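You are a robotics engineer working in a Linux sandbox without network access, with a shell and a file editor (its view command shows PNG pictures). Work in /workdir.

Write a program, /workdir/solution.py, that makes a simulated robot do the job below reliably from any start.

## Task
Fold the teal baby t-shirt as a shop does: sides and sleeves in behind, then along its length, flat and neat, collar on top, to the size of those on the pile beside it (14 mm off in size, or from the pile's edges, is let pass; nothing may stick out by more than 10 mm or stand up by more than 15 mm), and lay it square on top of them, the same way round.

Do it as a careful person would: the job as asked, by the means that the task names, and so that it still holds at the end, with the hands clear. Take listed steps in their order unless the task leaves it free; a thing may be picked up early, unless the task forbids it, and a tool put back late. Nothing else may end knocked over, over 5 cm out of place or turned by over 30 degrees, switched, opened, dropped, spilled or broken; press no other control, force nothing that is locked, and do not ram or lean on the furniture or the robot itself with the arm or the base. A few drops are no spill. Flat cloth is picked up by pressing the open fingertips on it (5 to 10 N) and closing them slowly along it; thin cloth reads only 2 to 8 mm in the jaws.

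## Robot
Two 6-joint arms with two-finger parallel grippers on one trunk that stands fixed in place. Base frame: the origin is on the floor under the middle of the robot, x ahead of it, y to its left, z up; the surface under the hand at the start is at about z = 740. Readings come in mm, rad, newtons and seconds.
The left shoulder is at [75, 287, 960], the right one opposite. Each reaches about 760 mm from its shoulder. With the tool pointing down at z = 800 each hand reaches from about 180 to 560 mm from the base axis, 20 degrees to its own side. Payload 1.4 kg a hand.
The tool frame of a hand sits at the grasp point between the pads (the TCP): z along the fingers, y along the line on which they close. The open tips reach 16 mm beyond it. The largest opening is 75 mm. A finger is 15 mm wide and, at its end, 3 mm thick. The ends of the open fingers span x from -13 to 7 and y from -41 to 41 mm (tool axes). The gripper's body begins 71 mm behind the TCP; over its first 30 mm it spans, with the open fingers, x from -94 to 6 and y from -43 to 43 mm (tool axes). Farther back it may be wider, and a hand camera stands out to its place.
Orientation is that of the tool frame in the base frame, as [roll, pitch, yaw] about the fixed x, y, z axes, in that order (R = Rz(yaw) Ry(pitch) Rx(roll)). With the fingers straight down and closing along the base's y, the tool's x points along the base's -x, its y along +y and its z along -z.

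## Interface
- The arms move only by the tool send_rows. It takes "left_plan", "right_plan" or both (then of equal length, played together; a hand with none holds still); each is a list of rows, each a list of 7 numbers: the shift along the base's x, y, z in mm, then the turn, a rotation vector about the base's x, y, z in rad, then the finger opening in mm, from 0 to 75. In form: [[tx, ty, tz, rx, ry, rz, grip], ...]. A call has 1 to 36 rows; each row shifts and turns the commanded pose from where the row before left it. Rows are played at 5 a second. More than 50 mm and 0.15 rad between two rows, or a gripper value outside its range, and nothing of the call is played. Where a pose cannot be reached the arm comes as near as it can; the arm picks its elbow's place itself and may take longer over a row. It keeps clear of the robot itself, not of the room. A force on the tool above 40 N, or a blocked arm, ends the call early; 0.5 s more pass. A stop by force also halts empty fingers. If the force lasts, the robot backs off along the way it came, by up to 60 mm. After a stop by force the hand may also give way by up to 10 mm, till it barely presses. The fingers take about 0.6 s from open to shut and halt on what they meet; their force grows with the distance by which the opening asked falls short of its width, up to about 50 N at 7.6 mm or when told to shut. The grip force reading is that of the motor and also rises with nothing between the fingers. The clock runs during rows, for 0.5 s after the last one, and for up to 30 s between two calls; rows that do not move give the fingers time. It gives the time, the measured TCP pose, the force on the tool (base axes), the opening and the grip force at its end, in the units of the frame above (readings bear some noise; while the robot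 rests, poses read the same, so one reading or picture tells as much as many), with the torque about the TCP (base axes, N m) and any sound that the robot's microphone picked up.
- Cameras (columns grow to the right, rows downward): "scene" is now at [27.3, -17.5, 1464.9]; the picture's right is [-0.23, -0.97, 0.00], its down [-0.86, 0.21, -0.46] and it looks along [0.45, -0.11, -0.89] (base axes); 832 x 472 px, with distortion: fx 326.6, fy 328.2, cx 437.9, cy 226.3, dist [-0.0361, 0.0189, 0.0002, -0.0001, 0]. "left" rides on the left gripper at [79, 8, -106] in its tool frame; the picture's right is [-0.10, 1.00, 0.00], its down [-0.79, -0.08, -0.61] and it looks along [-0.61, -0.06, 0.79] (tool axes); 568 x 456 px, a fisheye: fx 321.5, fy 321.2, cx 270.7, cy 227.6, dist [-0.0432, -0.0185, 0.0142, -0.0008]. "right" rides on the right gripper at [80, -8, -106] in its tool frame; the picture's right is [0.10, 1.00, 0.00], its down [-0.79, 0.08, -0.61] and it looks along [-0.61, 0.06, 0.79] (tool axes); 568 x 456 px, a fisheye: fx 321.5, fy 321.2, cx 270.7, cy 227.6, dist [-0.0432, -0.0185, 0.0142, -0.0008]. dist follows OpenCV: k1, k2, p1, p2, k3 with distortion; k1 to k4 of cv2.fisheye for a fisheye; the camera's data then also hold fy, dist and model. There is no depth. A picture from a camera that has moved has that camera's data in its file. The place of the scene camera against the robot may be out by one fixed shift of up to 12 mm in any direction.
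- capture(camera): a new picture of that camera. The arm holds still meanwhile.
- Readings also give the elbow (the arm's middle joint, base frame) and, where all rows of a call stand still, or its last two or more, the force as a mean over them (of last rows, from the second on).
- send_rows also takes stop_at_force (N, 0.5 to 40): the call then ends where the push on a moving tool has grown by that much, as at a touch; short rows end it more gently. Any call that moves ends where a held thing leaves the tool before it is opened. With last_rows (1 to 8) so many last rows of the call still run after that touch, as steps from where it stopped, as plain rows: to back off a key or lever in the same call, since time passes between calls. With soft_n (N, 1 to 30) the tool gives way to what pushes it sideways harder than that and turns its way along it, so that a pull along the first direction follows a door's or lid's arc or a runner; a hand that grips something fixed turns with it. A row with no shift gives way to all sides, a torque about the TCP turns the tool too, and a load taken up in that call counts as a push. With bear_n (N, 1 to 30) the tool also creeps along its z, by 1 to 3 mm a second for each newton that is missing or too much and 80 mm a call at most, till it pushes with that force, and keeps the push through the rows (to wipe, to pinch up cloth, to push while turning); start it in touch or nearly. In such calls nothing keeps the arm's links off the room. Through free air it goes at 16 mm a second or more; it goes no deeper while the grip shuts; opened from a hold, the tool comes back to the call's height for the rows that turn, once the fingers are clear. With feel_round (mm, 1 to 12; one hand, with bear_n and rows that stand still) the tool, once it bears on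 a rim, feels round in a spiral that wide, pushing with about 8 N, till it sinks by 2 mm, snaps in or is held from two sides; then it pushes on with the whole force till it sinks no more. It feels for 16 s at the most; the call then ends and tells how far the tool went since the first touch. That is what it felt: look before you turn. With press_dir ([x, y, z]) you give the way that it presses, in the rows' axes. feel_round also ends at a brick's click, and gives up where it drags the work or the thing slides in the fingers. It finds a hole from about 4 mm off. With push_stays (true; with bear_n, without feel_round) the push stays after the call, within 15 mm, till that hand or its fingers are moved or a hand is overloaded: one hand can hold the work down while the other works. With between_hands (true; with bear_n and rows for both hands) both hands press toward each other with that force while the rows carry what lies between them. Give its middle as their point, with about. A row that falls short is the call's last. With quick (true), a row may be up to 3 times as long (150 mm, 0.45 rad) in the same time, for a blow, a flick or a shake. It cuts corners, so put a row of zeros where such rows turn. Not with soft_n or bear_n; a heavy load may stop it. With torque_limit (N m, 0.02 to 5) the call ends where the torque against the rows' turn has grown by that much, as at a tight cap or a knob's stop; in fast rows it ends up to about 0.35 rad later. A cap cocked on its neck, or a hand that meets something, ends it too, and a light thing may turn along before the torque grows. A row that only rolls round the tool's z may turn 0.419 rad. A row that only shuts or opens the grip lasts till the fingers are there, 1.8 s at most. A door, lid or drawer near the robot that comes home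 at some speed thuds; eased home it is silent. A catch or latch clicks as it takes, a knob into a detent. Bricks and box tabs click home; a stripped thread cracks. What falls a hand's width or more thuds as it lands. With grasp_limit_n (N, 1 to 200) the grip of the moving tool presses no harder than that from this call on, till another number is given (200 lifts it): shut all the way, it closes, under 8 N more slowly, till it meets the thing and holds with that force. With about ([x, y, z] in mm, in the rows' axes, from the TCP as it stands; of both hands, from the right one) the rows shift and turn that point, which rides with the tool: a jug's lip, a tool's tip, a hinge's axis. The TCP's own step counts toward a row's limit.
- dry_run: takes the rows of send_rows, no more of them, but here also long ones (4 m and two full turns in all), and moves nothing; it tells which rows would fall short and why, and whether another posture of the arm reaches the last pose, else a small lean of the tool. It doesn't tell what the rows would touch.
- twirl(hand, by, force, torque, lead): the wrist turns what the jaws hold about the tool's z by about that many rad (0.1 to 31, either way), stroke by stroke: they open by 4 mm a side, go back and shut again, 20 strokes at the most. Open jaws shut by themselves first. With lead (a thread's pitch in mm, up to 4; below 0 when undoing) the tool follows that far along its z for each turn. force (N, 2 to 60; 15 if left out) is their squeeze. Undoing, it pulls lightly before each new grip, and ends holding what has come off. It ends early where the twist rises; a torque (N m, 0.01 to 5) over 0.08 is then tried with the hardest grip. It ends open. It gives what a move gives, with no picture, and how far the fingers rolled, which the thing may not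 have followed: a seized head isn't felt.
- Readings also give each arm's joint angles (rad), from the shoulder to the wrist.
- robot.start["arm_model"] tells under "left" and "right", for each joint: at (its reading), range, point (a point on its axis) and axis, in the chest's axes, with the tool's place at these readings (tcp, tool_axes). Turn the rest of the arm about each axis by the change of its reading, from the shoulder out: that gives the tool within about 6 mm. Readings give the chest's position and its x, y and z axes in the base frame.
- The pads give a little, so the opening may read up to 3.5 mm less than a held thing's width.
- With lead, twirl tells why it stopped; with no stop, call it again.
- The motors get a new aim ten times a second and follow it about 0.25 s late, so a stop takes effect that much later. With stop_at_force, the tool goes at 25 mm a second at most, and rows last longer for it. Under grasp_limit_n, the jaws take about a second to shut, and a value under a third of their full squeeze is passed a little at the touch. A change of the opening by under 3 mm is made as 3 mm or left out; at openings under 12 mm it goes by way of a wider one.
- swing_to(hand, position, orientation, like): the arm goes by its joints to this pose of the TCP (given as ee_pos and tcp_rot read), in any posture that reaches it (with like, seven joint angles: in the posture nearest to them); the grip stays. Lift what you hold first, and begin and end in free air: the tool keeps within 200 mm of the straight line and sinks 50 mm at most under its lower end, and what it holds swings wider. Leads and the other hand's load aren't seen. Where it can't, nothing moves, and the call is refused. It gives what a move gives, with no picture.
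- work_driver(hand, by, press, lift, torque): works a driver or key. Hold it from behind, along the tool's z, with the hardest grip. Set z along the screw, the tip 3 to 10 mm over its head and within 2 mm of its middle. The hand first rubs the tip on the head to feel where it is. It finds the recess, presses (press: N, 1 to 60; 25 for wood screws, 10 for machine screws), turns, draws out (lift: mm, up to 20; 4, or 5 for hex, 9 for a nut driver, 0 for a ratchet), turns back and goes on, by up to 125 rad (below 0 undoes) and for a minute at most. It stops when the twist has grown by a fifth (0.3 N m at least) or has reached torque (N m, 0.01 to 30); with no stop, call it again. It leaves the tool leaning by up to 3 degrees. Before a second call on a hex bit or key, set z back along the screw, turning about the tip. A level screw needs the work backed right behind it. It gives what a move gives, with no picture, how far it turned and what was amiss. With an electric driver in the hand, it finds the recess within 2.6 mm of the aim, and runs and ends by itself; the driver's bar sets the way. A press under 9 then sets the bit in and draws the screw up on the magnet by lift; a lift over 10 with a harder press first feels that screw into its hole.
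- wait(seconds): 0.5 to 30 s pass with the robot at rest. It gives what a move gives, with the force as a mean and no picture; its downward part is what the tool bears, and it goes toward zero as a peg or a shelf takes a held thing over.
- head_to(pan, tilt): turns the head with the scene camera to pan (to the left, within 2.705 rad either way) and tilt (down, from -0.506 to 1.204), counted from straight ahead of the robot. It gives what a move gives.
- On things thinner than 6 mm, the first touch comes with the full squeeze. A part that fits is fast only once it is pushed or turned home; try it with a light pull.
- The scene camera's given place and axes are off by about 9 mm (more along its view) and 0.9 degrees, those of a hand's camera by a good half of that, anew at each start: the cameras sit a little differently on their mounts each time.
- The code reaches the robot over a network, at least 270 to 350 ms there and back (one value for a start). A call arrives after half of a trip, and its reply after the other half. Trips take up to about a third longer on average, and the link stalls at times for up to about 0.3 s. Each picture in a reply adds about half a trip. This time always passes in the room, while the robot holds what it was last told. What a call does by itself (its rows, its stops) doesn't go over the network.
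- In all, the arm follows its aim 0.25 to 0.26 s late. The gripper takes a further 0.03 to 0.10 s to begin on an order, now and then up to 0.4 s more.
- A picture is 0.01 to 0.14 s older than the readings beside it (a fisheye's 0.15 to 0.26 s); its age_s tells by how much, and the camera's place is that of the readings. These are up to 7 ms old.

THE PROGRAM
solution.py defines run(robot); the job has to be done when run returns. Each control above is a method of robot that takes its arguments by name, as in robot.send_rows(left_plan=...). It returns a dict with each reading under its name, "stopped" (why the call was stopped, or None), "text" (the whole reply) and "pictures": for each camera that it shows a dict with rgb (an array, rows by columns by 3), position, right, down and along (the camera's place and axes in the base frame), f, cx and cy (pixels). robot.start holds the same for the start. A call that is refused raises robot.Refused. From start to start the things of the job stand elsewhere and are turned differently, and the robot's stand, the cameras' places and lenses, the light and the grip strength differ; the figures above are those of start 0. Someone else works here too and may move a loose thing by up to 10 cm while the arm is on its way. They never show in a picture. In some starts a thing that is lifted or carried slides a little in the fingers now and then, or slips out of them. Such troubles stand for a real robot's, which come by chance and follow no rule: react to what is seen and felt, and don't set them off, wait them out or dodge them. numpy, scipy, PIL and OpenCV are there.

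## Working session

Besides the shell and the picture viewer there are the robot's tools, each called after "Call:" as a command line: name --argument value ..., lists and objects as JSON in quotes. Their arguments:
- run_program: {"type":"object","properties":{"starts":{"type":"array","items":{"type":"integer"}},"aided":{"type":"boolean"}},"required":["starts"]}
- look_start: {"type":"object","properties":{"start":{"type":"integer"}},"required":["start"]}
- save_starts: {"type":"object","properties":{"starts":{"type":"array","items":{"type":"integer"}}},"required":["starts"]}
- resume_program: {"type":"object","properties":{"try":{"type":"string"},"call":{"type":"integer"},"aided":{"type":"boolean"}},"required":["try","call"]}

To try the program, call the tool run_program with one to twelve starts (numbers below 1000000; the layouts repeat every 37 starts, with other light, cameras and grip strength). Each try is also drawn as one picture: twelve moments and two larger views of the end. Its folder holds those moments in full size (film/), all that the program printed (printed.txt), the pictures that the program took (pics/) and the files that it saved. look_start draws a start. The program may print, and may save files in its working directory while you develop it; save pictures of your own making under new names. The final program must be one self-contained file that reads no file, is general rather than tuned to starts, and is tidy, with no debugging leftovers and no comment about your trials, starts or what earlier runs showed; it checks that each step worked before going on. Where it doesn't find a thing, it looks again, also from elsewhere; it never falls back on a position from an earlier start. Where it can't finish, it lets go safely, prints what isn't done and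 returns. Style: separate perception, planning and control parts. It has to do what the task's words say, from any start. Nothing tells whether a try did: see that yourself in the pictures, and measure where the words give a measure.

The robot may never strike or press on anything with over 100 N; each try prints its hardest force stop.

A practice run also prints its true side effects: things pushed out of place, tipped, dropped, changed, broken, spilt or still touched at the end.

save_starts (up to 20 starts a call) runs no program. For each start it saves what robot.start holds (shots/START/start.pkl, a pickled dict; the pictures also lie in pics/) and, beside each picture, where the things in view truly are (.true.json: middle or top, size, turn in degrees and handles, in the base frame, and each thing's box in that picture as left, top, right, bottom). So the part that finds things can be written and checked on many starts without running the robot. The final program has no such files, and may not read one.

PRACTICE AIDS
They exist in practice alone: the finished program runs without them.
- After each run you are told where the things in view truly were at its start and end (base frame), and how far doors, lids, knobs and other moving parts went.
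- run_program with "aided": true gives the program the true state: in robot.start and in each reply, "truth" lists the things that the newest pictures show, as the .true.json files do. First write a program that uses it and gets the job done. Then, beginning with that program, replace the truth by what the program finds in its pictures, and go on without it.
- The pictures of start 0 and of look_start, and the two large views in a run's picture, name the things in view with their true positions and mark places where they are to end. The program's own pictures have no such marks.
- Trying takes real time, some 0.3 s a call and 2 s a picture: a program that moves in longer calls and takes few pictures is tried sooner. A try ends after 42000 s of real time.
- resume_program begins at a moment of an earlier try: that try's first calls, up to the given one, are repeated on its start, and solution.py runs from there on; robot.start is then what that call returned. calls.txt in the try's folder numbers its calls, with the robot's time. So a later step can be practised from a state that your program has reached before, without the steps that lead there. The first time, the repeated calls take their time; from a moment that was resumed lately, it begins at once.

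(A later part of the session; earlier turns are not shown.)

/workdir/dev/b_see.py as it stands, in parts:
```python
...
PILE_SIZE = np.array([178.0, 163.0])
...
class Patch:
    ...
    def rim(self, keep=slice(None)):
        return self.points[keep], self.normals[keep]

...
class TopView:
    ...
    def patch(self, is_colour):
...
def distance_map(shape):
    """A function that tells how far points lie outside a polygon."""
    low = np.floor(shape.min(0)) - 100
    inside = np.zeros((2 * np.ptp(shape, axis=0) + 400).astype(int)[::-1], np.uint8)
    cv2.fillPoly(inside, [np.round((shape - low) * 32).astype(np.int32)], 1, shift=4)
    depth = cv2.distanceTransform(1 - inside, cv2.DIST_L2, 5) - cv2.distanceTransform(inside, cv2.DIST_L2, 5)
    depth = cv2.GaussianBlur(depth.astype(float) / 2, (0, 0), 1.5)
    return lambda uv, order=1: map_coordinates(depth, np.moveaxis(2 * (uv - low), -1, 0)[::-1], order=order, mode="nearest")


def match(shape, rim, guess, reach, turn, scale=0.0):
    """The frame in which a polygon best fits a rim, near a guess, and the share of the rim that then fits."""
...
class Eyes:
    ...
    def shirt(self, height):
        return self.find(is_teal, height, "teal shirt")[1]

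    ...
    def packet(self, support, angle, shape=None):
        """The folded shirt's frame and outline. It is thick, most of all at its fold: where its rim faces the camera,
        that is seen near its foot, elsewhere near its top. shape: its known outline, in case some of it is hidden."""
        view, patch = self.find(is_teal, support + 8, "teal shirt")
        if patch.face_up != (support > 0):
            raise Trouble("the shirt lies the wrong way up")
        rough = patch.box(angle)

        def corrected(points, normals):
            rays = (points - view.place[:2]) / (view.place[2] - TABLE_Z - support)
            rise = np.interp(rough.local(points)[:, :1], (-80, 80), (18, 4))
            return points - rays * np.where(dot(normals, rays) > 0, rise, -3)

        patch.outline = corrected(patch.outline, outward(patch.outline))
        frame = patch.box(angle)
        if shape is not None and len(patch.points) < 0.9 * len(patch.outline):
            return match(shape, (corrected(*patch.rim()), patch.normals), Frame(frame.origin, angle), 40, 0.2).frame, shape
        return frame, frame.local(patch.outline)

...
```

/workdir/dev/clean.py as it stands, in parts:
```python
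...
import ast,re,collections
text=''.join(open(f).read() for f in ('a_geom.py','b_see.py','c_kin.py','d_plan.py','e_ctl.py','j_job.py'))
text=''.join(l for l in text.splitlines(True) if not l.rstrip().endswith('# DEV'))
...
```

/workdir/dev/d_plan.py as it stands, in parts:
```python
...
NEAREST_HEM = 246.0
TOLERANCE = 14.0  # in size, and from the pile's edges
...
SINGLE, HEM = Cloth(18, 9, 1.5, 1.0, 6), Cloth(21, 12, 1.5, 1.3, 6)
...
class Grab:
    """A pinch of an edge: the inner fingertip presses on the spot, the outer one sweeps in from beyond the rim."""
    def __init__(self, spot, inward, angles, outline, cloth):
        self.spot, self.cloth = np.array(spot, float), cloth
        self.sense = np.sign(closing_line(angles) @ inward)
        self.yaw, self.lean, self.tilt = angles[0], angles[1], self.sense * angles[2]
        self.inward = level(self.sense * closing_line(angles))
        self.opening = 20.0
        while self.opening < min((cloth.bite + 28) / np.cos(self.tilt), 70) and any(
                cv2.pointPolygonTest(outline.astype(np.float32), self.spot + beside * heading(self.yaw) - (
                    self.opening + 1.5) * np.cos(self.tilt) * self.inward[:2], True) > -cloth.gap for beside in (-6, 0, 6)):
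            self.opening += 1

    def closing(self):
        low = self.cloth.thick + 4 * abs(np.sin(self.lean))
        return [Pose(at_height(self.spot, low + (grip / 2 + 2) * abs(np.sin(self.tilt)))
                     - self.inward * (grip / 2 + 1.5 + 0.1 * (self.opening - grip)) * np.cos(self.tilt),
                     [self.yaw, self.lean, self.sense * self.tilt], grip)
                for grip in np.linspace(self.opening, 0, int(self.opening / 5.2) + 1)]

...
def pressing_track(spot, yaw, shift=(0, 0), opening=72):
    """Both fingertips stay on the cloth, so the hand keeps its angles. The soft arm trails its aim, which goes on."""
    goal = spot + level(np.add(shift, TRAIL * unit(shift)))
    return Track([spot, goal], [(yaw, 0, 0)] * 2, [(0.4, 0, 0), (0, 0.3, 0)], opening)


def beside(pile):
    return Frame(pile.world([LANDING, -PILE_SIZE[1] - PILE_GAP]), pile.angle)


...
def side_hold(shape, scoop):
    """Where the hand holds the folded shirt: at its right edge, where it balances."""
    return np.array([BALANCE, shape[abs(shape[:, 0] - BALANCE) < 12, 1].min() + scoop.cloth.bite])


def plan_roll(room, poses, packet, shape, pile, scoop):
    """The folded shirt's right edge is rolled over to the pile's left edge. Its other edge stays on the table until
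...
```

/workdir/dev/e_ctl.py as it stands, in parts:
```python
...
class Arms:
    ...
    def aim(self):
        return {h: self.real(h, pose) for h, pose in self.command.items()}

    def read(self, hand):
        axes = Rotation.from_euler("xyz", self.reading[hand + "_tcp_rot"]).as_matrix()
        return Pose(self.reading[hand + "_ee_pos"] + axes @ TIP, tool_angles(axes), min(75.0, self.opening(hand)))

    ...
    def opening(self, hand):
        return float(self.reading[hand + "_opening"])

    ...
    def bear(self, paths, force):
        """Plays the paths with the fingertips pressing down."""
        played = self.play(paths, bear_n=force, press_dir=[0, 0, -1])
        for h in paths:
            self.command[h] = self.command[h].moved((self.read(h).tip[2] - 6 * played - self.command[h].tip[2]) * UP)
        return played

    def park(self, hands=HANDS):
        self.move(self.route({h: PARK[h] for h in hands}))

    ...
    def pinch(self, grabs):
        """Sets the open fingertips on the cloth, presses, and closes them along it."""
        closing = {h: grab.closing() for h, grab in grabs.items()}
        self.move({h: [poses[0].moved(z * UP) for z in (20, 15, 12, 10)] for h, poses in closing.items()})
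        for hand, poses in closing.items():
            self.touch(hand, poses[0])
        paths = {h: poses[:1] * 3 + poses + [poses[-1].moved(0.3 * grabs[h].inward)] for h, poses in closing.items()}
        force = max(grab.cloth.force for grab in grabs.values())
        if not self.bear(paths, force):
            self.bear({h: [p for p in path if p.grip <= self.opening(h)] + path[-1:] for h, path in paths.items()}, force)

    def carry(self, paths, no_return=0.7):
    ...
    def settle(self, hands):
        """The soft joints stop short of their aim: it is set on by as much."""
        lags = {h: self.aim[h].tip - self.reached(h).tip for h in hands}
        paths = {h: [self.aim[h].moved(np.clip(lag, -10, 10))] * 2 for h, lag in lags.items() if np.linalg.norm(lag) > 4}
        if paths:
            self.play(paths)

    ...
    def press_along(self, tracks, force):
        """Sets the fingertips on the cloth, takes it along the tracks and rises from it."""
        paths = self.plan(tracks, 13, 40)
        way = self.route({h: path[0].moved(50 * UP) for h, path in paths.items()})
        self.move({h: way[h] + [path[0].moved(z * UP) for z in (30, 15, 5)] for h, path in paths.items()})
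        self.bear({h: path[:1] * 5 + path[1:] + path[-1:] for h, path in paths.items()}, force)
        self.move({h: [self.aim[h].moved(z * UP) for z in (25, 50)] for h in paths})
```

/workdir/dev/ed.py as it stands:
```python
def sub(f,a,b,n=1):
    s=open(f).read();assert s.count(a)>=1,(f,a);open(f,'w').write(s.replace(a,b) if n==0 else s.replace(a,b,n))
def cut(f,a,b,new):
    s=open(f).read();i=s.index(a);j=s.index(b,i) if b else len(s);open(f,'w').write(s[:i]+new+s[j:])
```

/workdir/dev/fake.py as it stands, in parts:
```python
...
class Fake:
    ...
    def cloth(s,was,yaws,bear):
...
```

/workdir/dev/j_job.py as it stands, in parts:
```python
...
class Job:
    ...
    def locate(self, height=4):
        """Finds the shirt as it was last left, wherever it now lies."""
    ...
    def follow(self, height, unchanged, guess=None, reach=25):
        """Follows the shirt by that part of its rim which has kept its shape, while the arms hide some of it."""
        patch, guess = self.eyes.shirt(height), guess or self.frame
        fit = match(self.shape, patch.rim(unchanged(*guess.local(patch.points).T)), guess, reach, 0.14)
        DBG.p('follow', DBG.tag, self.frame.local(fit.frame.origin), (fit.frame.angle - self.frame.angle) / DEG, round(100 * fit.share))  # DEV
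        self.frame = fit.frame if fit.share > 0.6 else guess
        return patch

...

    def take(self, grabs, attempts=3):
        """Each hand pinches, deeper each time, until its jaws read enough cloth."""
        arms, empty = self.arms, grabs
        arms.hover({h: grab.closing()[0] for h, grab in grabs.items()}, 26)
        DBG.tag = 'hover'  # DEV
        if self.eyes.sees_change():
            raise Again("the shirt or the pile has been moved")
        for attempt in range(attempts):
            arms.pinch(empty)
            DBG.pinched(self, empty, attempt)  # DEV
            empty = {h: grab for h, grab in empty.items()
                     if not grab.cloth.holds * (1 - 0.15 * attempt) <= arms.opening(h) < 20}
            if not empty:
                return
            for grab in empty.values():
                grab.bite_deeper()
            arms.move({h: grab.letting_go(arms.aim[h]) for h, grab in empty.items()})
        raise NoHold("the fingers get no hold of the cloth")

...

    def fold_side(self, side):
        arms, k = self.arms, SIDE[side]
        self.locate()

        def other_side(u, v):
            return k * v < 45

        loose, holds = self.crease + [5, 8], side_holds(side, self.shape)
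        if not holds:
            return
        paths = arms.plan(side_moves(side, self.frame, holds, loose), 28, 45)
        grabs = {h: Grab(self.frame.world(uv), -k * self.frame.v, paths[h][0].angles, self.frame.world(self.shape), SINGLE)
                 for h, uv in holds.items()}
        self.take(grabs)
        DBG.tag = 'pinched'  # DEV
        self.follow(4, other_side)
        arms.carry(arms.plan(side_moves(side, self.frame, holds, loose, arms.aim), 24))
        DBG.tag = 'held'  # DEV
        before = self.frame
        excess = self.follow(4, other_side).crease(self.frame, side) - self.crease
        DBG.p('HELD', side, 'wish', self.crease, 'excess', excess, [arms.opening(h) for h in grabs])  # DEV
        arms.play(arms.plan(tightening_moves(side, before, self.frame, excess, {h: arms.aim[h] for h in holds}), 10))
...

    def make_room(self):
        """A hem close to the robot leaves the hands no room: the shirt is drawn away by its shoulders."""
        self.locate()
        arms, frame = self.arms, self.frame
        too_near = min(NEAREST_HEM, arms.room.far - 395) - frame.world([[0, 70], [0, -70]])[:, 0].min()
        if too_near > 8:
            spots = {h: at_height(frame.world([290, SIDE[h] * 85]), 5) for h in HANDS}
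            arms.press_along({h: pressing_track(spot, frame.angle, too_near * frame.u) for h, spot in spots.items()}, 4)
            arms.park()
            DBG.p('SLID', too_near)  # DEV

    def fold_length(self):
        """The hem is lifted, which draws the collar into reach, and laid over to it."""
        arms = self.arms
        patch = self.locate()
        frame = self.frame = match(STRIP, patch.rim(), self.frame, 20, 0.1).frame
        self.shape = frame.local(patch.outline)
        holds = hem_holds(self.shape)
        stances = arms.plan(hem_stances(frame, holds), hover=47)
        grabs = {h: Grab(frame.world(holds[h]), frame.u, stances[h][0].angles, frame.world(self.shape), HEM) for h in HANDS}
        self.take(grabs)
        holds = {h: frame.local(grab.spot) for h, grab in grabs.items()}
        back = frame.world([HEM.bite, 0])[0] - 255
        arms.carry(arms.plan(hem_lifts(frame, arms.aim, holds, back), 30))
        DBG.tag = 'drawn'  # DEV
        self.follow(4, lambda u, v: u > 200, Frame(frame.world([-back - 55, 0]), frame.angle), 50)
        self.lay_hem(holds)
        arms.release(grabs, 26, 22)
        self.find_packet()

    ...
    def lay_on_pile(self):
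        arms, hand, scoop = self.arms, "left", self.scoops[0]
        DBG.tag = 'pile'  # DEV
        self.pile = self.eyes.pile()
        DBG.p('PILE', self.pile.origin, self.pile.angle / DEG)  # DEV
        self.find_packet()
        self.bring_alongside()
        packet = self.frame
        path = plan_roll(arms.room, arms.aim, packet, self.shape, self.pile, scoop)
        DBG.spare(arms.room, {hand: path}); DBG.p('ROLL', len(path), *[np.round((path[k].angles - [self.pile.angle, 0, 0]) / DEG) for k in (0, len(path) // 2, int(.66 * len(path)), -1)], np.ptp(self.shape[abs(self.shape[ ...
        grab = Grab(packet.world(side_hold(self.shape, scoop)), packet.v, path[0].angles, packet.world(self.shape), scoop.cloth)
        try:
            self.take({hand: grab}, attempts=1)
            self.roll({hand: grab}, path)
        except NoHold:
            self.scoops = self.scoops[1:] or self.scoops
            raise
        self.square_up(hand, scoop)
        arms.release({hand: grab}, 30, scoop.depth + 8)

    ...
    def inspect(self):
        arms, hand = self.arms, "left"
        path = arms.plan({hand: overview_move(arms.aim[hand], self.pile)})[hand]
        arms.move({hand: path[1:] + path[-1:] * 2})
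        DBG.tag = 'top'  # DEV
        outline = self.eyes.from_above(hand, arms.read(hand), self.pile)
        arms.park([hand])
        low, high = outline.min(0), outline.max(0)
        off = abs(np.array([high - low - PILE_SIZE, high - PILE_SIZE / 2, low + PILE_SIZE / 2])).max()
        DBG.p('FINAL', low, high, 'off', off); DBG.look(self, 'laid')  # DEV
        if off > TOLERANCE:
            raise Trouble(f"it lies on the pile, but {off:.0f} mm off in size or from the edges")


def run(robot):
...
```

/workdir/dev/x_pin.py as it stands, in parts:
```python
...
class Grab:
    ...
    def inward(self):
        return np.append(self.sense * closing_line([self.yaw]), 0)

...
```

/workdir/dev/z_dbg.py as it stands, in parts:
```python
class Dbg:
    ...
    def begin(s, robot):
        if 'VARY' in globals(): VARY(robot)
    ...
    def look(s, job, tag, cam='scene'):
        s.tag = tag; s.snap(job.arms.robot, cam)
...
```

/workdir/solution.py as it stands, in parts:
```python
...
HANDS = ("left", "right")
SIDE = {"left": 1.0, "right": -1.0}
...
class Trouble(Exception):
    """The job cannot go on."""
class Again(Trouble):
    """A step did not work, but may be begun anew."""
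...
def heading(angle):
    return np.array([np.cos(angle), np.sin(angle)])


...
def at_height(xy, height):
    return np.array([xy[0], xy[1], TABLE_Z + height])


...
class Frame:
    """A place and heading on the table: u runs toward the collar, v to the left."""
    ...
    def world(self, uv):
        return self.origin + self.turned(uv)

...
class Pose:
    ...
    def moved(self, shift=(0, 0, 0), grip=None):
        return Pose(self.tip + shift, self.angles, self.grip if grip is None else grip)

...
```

```bash
cd /workdir/dev; export OMP_NUM_THREADS=1; cat > e7.py <<'E'
from ed import sub,cut
sub('b_see.py','''    return lambda uv, order=1: map_coordinates(depth, np.moveaxis(2 * (uv - low), -1, 0)[::-1], order=order, mode="nearest")
''','''
    def outside(uv, order=1):
        return map_coordinates(depth, np.moveaxis(2 * (uv - low), -1, 0)[::-1], order=order, mode="nearest")

    return outside
''')
sub('b_see.py','''            return match(shape, (corrected(*patch.rim()), patch.normals), Frame(frame.origin, angle), 40, 0.2).frame, shape
''','''            rim = corrected(*patch.rim()), patch.normals
            return match(shape, rim, Frame(frame.origin, angle), 40, 0.2).frame, shape
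''')
cut('d_plan.py','        while self.opening < min(','    def closing(self):','''        while self.opening < min((cloth.bite + 28) / np.cos(self.tilt), 70) and not self.spans_rim(outline):
            self.opening += 1

    def spans_rim(self, outline):
        """Whether the outer fingertip comes down clear of the cloth, over all its width."""
        outer = self.spot - (self.opening + 1.5) * np.cos(self.tilt) * self.inward[:2]
        return all(cv2.pointPolygonTest(outline.astype(np.float32), outer + beside * heading(self.yaw), True)
                   <= -self.cloth.gap for beside in (-6, 0, 6))

''')
sub('e_ctl.py','''            self.bear({h: [p for p in path if p.grip <= self.opening(h)] + path[-1:] for h, path in paths.items()}, force)
''','''            rest = {h: [p for p in path if p.grip <= self.opening(h)] + path[-1:] for h, path in paths.items()}
            self.bear(rest, force)
''')
sub('e_ctl.py','''        paths = {h: [self.aim[h].moved(np.clip(lag, -10, 10))] * 2 for h, lag in lags.items() if np.linalg.norm(lag) > 4}
''','''        paths = {h: [self.aim[h].moved(lag.clip(-10, 10))] * 2 for h, lag in lags.items() if np.linalg.norm(lag) > 4}
''')
sub('j_job.py','''    def take(self, grabs''','''    def grab(self, uv, inward, path, cloth):
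        """The pinch at this place on the shirt with which the path can begin."""
        return Grab(self.frame.world(uv), inward, path[0].angles, self.frame.world(self.shape), cloth)

    def take(self, grabs''')
sub('j_job.py','''        grabs = {h: Grab(self.frame.world(uv), -k * self.frame.v, paths[h][0].angles, self.frame.world(self.shape), SINGLE)
                 for h, uv in holds.items()}
''','''        grabs = {h: self.grab(uv, -k * self.frame.v, paths[h], SINGLE) for h, uv in holds.items()}
''')
sub('j_job.py','''{h: Grab(frame.world(holds[h]), frame.u, stances[h][0].angles, frame.world(self.shape), HEM) for h in HANDS}''','''{h: self.grab(uv, frame.u, stances[h], HEM) for h, uv in holds.items()}''')
sub('j_job.py','''Grab(packet.world(side_hold(self.shape, scoop)), packet.v, path[0].angles, packet.world(self.shape), scoop.cloth)''','''self.grab(side_hold(self.shape, scoop), self.frame.v, path, scoop.cloth)''')
sub('j_job.py','''        packet = self.frame
        path = plan_roll(arms.room, arms.aim, packet, self.shape''','''        path = plan_roll(arms.room, arms.aim, self.frame, self.shape''')
sub('j_job.py','def other_side(u, v):','def other_side(_, v):')
sub('j_job.py','lambda u, v: u > 200','lambda u, _: u > 200')
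s=open('j_job.py').read();a=s.index('    def make_room(self):');b=s.index('    def fold_length');s=s[:a]+s[b:]
s=s.replace('''    def fold_side(self, side):''','''    def make_room(self):
        """A hem close to the robot leaves the hands no room: the shirt is drawn away by its shoulders."""
        arms = self.arms
        self.locate()
        shortfall = hem_too_near(arms.room, self.frame)
        if shortfall > 8:
            arms.press_along(drawing_tracks(self.frame, shortfall), 4)
            arms.park()
            DBG.p('SLID', shortfall)  # DEV
            self.locate()
            if hem_too_near(arms.room, self.frame) > 30:
                raise Again("the shirt does not slide under the fingers")

    def fold_side(self, side):''')
open('j_job.py','w').write(s)
sub('d_plan.py','''def beside(pile):''','''def hem_too_near(room, frame):
    """By how much the open shirt has to go away from the robot, as far as the wall behind it allows."""
    return min(NEAREST_HEM, room.far - 395) - frame.world([[0, 70], [0, -70]])[:, 0].min()


def drawing_tracks(frame, distance):
    """The hands draw the open shirt along by its shoulders."""
    return {hand: pressing_track(at_height(frame.world([290, k * 85]), 5), frame.angle, distance * frame.u)
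            for hand, k in SIDE.items()}


def beside(pile):''')
cut('j_job.py','        low, high = outline.min(0)','\n\ndef run','''        low, high = outline.min(0), outline.max(0)
        size, edges = high - low, abs(np.array([high, -low]) - PILE_SIZE / 2).max()
        DBG.p('FINAL', low, high); DBG.look(self, 'laid')  # DEV
        print(f"The shirt measures {size[0]:.0f} by {size[1]:.0f} mm and is within {edges:.0f} mm of the pile's edges.")
        if max(edges, abs(size - PILE_SIZE).max()) > TOLERANCE:
            raise Trouble(f"it lies on the pile, but more than {TOLERANCE:.0f} mm off")
''')
E
python3 e7.py; python3 clean.py; sed -n '/^class Job/,$p' ../solution.py
```

```text
once only: []
1429 lines
class Job:
    """frame: where the shirt lies. shape: its outline in that frame when it was last seen whole."""

    def __init__(self, robot):
        self.arms, self.eyes = Arms(robot), Eyes(robot)
        self.frame, self.shape = Frame((0, 0), 0), SHIRT
        self.crease = CREASE.copy()
        self.pile = None
        self.scoops = list(SCOOPS)

    def steps(self):
        return [("finding the shirt", self.survey),
                ("making room for the hands", self.make_room),
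                ("folding in the left side", lambda: self.fold_side("left")),
                ("folding in the right side", lambda: self.fold_side("right")),
                ("folding the shirt along its length", self.fold_length),
                ("laying the shirt face up on the pile", self.lay_on_pile),
                ("patting the shirt flat", self.pat_flat),
                ("matching the pile's size and edges", self.inspect)]

    def attempt(self, step):
        for tries_left in (2, 1, 0):
            try:
                return step()
            except Again as reason:
                if not tries_left:
                    raise Trouble(reason) from reason
                self.arms.back_off()

    # Looking

    def locate(self, height=4):
        """Finds the shirt as it was last left, wherever it now lies."""
        patch = self.eyes.shirt(height)
        fit = place_shape(self.shape, patch, self.frame.angle)
        if fit.share < 0.6:
            raise Trouble("the shirt does not lie as it should")
        self.frame, self.shape = fit.frame, fit.frame.local(patch.outline)
        return patch

    def follow(self, height, unchanged, guess=None, reach=25):
        """Follows the shirt by that part of its rim which has kept its shape, while the arms hide some of it."""
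        patch, guess = self.eyes.shirt(height), guess or self.frame
        fit = match(self.shape, patch.rim(unchanged(*guess.local(patch.points).T)), guess, reach, 0.14)
        self.frame = fit.frame if fit.share > 0.6 else guess
        return patch

    def survey(self):
        """Finds the shirt and the table, and from the hands' pictures of the shirt where the hands really are."""
        arms, eyes = self.arms, self.eyes
        arms.park()
        frame, edges = eyes.flat_shirt()
        arms.room = Room(*edges, arms.room.errors, 30)
        sightings = [eyes.sighting("scene")]
        for hand in HANDS:
            for lookout in LOOKOUTS:
                path = plan_lookout(arms.room, hand, arms.aim, frame, lookout)
                if path and arms.play({hand: path[1:] + path[-1:] * 2}):
                    sightings.append(eyes.sighting(hand, arms.read(hand)))
            arms.park([hand])
        calibration, share = calibrate(sightings, frame)
        if share < 0.85 or min(sum(s.camera == hand for s in sightings) for hand in HANDS) < 3:
            raise Again("the pictures of the shirt do not agree")
        eyes.calibration = calibration
        self.frame, edges = eyes.flat_shirt()
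        arms.room = Room(*edges, calibration.errors)

    # Taking hold

    def grab(self, uv, inward, path, cloth):
        """The pinch at this place on the shirt with which the path can begin."""
        return Grab(self.frame.world(uv), inward, path[0].angles, self.frame.world(self.shape), cloth)

    def take(self, grabs, attempts=3):
        """Each hand pinches, deeper each time, until its jaws read enough cloth."""
        arms, empty = self.arms, grabs
        arms.hover({h: grab.closing()[0] for h, grab in grabs.items()}, 26)
        if self.eyes.sees_change():
            raise Again("the shirt or the pile has been moved")
        for attempt in range(attempts):
            arms.pinch(empty)
            empty = {h: grab for h, grab in empty.items()
                     if not grab.cloth.holds * (1 - 0.15 * attempt) <= arms.opening(h) < 20}
            if not empty:
                return
            for grab in empty.values():
                grab.bite_deeper()
            arms.move({h: grab.letting_go(arms.aim[h]) for h, grab in empty.items()})
        raise NoHold("the fingers get no hold of the cloth")

    # Folding

    def make_room(self):
        """A hem close to the robot leaves the hands no room: the shirt is drawn away by its shoulders."""
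        arms = self.arms
        self.locate()
        shortfall = hem_too_near(arms.room, self.frame)
        if shortfall > 8:
            arms.press_along(drawing_tracks(self.frame, shortfall), 4)
            arms.park()
            self.locate()
            if hem_too_near(arms.room, self.frame) > 30:
                raise Again("the shirt does not slide under the fingers")

    def fold_side(self, side):
        arms, k = self.arms, SIDE[side]
        self.locate()

        def other_side(_, v):
            return k * v < 45

        loose, holds = self.crease + [5, 8], side_holds(side, self.shape)
        if not holds:
            return
        paths = arms.plan(side_moves(side, self.frame, holds, loose), 28, 45)
        grabs = {h: self.grab(uv, -k * self.frame.v, paths[h], SINGLE) for h, uv in holds.items()}
        self.take(grabs)
        self.follow(4, other_side)
        arms.carry(arms.plan(side_moves(side, self.frame, holds, loose, arms.aim), 24))
        before = self.frame
        excess = self.follow(4, other_side).crease(self.frame, side) - self.crease
        arms.play(arms.plan(tightening_moves(side, before, self.frame, excess, {h: arms.aim[h] for h in holds}), 10))
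        arms.release(grabs, 22, 22)
        patch = self.follow(4, other_side)
        self.shape, crease = self.frame.local(patch.outline), patch.crease(self.frame, side)
        if (k * self.shape[:, 1]).max() > 110:
            raise Again("the side has not stayed folded")
        self.crease = np.clip(CREASE - np.nan_to_num(crease - CREASE), CREASE - 6, CREASE + 5)

    def fold_length(self):
        """The hem is lifted, which draws the collar into reach, and laid over to it."""
        arms = self.arms
        patch = self.locate()
        frame = self.frame = match(STRIP, patch.rim(), self.frame, 20, 0.1).frame
        self.shape = frame.local(patch.outline)
        holds = hem_holds(self.shape)
        stances = arms.plan(hem_stances(frame, holds), hover=47)
        grabs = {h: self.grab(uv, frame.u, stances[h], HEM) for h, uv in holds.items()}
        self.take(grabs)
        holds = {h: frame.local(grab.spot) for h, grab in grabs.items()}
        back = frame.world([HEM.bite, 0])[0] - 255
        arms.carry(arms.plan(hem_lifts(frame, arms.aim, holds, back), 30))
        self.follow(4, lambda u, _: u > 200, Frame(frame.world([-back - 55, 0]), frame.angle), 50)
        self.lay_hem(holds)
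        arms.release(grabs, 26, 22)
        self.find_packet()

    def lay_hem(self, holds):
        """Lays the held hem down. If it comes to lie too far to one side, it is lifted and laid once more."""
        arms, leftward = self.arms, 0.7 * HEM_LEFT
        paths = arms.plan(hem_lays(self.frame, arms.aim, holds, leftward), 32, 20)
        arms.carry(paths)
        arms.settle(HANDS)
        lies = self.eyes.held_hem(self.frame.angle, {h: arms.reached(h).tip for h in HANDS})
        if lies is None or abs(lies - HEM_LEFT) < 5 or min(map(arms.opening, HANDS)) < 0.5:
            return
        arms.play({h: path[-2:int(0.55 * len(path)):-1] for h, path in paths.items()})
        leftward += np.clip(HEM_LEFT - lies, -13, 13)
        arms.carry(arms.plan(hem_lays(self.frame, arms.aim, holds, leftward), 32, 20), no_return=0)
        arms.settle(HANDS)

    # Stacking

    def find_packet(self):
        """Finds the folded shirt on the table, and checks its size."""
        self.frame, self.shape = self.eyes.packet(0, self.frame.angle)
        size = np.ptp(self.shape, axis=0)
        if size[0] > 320:
            raise Again("the hem has not stayed folded over")
        if abs(size - PILE_SIZE).max() > 35:
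            raise Trouble("the shirt has not come out at the size of the pile")

    def bring_alongside(self):
        """Slides the folded shirt until it lies square beside the pile."""
        arms, hand, goal = self.arms, "left", beside(self.pile)
        for slack in (1, 1.5, 2):
            if (abs(goal.local(self.frame.origin)) < slack * np.array([4, 12])).all() \
                    and abs(goal.angle - self.frame.angle) < slack * 3 * DEG:
                return
            arms.press_along({hand: sliding_track(self.frame, goal)}, 4)
            arms.park([hand])
            self.frame, self.shape = self.eyes.packet(0, goal.angle, self.shape)
        if np.linalg.norm(goal.local(self.frame.origin)) > 30:
            raise Again("the folded shirt does not slide under the fingers")

    def lay_on_pile(self):
        arms, hand, scoop = self.arms, "left", self.scoops[0]
        self.pile = self.eyes.pile()
        self.find_packet()
        self.bring_alongside()
        path = plan_roll(arms.room, arms.aim, self.frame, self.shape, self.pile, scoop)
        grab = self.grab(side_hold(self.shape, scoop), self.frame.v, path, scoop.cloth)
        try:
            self.take({hand: grab}, attempts=1)
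            self.roll({hand: grab}, path)
        except NoHold:
            self.scoops = self.scoops[1:] or self.scoops
            raise
        self.square_up(hand, scoop)
        arms.release({hand: grab}, 30, scoop.depth + 8)

    def roll(self, grabs, path):
        """Lifts the held edge, and goes on over the pile only if no layer has dropped out of the jaws."""
        arms, (hand,), lifted = self.arms, grabs, int(0.3 * len(path))
        before = arms.opening(hand)
        arms.carry({hand: [arms.aim[hand]] + path[1:lifted + 1]})
        if arms.opening(hand) < min(0.7 * before, 4.5):
            arms.move({hand: path[lifted:0:-1] + [path[0].moved(6 * UP)]})
            arms.release(grabs, 30, 30)
            raise NoHold("a layer of the shirt slips out of the fingers")
        arms.carry({hand: path[lifted:]})

    def square_up(self, hand, scoop):
        arms, goal = self.arms, Frame(self.pile.world(HELD_GOAL.origin), self.pile.angle + HELD_GOAL.angle)
        for moves_left in (2, 1, 0):
            lying = self.eyes.held_on_pile(goal, arms.aim[hand].tip, scoop.depth)
            if not moves_left or (abs(lying.origin[0]) < 5 and lying.origin[1] > -3.5 and lying.angle > -4 * DEG):
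                return
            arms.carry(arms.plan({hand: squaring_move(arms.aim[hand], goal, lying)}, 12))

    def pat_flat(self):
        arms, hand = self.arms, "left"
        lying, _ = self.eyes.packet(PILE_TOP, self.pile.angle)
        if np.linalg.norm(self.pile.local(lying.origin)) > 50:
            raise Trouble("the shirt does not lie on the pile")
        for uv in PATS:
            spot = at_height(lying.world(uv), PILE_TOP + 11)
            arms.press_along({hand: pressing_track(spot, lying.angle, opening=40)}, 6)

    def inspect(self):
        arms, hand = self.arms, "left"
        path = arms.plan({hand: overview_move(arms.aim[hand], self.pile)})[hand]
        arms.move({hand: path[1:] + path[-1:] * 2})
        outline = self.eyes.from_above(hand, arms.read(hand), self.pile)
        arms.park([hand])
        low, high = outline.min(0), outline.max(0)
        size, edges = high - low, abs(np.array([high, -low]) - PILE_SIZE / 2).max()
        print(f"The shirt measures {size[0]:.0f} by {size[1]:.0f} mm and is within {edges:.0f} mm of the pile's edges.")
        if max(edges, abs(size - PILE_SIZE).max()) > TOLERANCE:
            raise Trouble(f"it lies on the pile, but more than {TOLERANCE:.0f} mm off")


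def run(robot):
    job = Job(robot)
    steps = job.steps()
    for done, (_, step) in enumerate(steps):
        try:
            job.attempt(step)
        except Exception as reason:
            job.arms.back_off()
            print(f"Not done: {', '.join(name for name, _ in steps[done:])} ({reason}).")
            return
    print("The shirt is folded and lies on the pile.")
```

```bash
cd /workdir/dev; export OMP_NUM_THREADS=1; python3 - <<'E'
from ed import sub
sub('j_job.py','def locate(self, height=4):','def locate(self):')
sub('j_job.py','def follow(self, height, unchanged','def follow(self, unchanged')
sub('j_job.py','self.eyes.shirt(height)','self.eyes.shirt(4)',0)
sub('j_job.py','self.follow(4, ','self.follow(',0)
E
./mk.sh a_geom.py b_see.py c_kin.py d_plan.py e_ctl.py z_dbg.py j_job.py; A="35 2 6 9 14 15 27"; B="5 24 30 1 11 22 17"; (python3 fake.py $A > /tmp/fa.txt 2>&1 & python3 fake.py $B > /tmp/fb.txt 2>&1; wait); cat /tmp/fa.txt /tmp/fb.txt | grep -v "is folded" | paste - - | sed 's/The shirt measures//; s/and is within//; s/ of the pile.s edges//' | cut -c1-130; for i in $A $B; do echo -n "$i: "; grep -hE "SPARE|^ROLL" /tmp/fk/$i/log.txt | grep -v " cal" | tr -s ' ' | tr '\n' ';'; echo; done
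```

```text
built
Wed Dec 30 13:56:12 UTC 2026
 179 by 167 mm  7 mm.	35 t 252 cpu 40 worst (-4, 'lReach', 26, 8) box [-84. -80.] [90. 82.]
 180 by 168 mm  8 mm.	2 t 236 cpu 36 worst (-1, 'HH', 79, 6) box [-85. -78.] [89. 84.]
 180 by 168 mm  6 mm.	6 t 223 cpu 46 worst (-4, 'rReach', 36, 8) box [-85. -80.] [89. 82.]
 181 by 168 mm  8 mm.	9 t 234 cpu 51 worst (2, 'HH', 77, 7) box [-83. -80.] [91. 82.]
 181 by 168 mm  8 mm.	14 t 224 cpu 31 worst (-15, 'rReach', 43, 5) box [-85. -81.] [89. 81.]
 180 by 168 mm  9 mm.	15 t 226 cpu 37 worst (0, 'lReach', 26, 10) box [-83. -79.] [91. 83.]
 178 by 166 mm  5 mm.	27 t 235 cpu 38 worst (1, 'lReach', 26, 7) box [-85. -80.] [89. 82.]
 180 by 168 mm  9 mm.	5 t 223 cpu 42 worst (1, 'rReach', 106, 3) box [-84. -80.] [90. 82.]
 182 by 169 mm  9 mm.	24 t 220 cpu 35 worst (-53, 'rReach', 38, 1) box [-84. -83.] [90. 79.]
 180 by 168 mm  9 mm.	30 t 222 cpu 37 worst (1, 'lReach', 217, 3) box [-85. -83.] [89. 79.]
 179 by 167 mm  6 mm.	1 t 238 cpu 43 worst (-35, 'rReach', 36, 8) box [-84. -83.] [90. 79.]
 179 by 167 mm  6 mm.	11 t 238 cpu 42 worst (-3, 'rReach', 36, 8) box [-85. -81.] [89. 81.]
 178 by 166 mm  5 mm.	22 t 240 cpu 49 worst (-15, 'rReach', 37, 10) box [-84. -81.] [90. 81.]
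 181 by 168 mm  7 mm.	17 t 234 cpu 40 worst (-15, 'lReach', 9, 8) box [-85. -82.] [89. 80.]
35: ROLL 20 [ -3. -15. 24.] [ 0. -9. -22.] [ -1. -8. -31.] [ -5. -4. -35.] 161.3;
2: ROLL 20 [-4. 31. 24.] [ -0. 46. -31.] [ -0. 46. -46.] [ -0. 45. -58.] 164.1;
6: ROLL 21 [-3. 34. 25.] [ 0. 50. -28.] [ 0. 50. -43.] [ 0. 50. -58.] 163.2;
9: ROLL 20 [-2. 33. 25.] [ 0. 48. -31.] [ 0. 48. -46.] [ 0. 48. -58.] 163.1;
14: ROLL 21 [-2. 28. 25.] [ -0. 41. -28.] [ 0. 41. -43.] [ 0. 41. -58.] 163.0;
15: ROLL 20 [-3. 34. 25.] [ 0. 49. -31.] [ 0. 49. -46.] [ 0. 49. -58.] 162.7;
27: ROLL 20 [ 0. -3. 25.] [ 0. 5. -28.] [ 0. 4. -41.] [ 4. 1. -50.] 162.6;
5:  SPARE 0 rTable 0/8 held;ROLL 20 [-0. 18. 25.] [ -0. 30. -31.] [ -0. 30. -46.] [ -0. 30. -58.] 161.8;
24: ROLL 20 [-1. 15. 25.] [ -0. 26. -29.] [ 0. 26. -43.] [ 1. 26. -54.] 159.5;
30: ROLL 20 [-0. 26. 25.] [ 0. 39. -30.] [ 0. 39. -44.] [ 2. 39. -55.] 159.6;
1: ROLL 20 [-0. -9. 24.] [ 0. -2. -18.] [ -1. -1. -24.] [ -9. 6. -23.] 159.0;
11: ROLL 20 [ 1. -13. 24.] [ -0. -7. -21.] [ -1. -6. -29.] [ -5. -2. -31.] 161.5;
22: ROLL 20 [ 2. 1. 25.] [ 0. 9. -25.] [ 0. 9. -36.] [ 2. 9. -42.] 161.5;
17:  SPARE 0 HH 1/15 held;ROLL 20 [-4. 10. 24.] [ -0. 20. -32.] [ -1. 20. -46.] [ -9. 22. -58.] 162.4;
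```

```bash
cd /workdir/dev; export OMP_NUM_THREADS=1; python3 clean.py; mkdir -p old13; cp a_geom.py b_see.py c_kin.py d_plan.py e_ctl.py z_dbg.py j_job.py ../solution.py old13/; (python3 fake.py 1 > /tmp/fa.txt 2>&1 & python3 fake.py 20 > /tmp/fb.txt 2>&1; wait); cat /tmp/fa.txt /tmp/fb.txt; grep -nE "DBG|DEV|open\(|import time" ../solution.py
```

```text
once only: []
1429 lines
The shirt measures 179 by 167 mm and is within 6 mm of the pile's edges.
The shirt is folded and lies on the pile.
1 t 236 cpu 45 worst (-35, 'rReach', 36, 8) box [-84. -83.] [90. 79.]
The shirt measures 181 by 168 mm and is within 8 mm of the pile's edges.
The shirt is folded and lies on the pile.
20 t 219 cpu 34 worst (-26, 'lReach', 15, 7) box [-83. -79.] [91. 83.]
```

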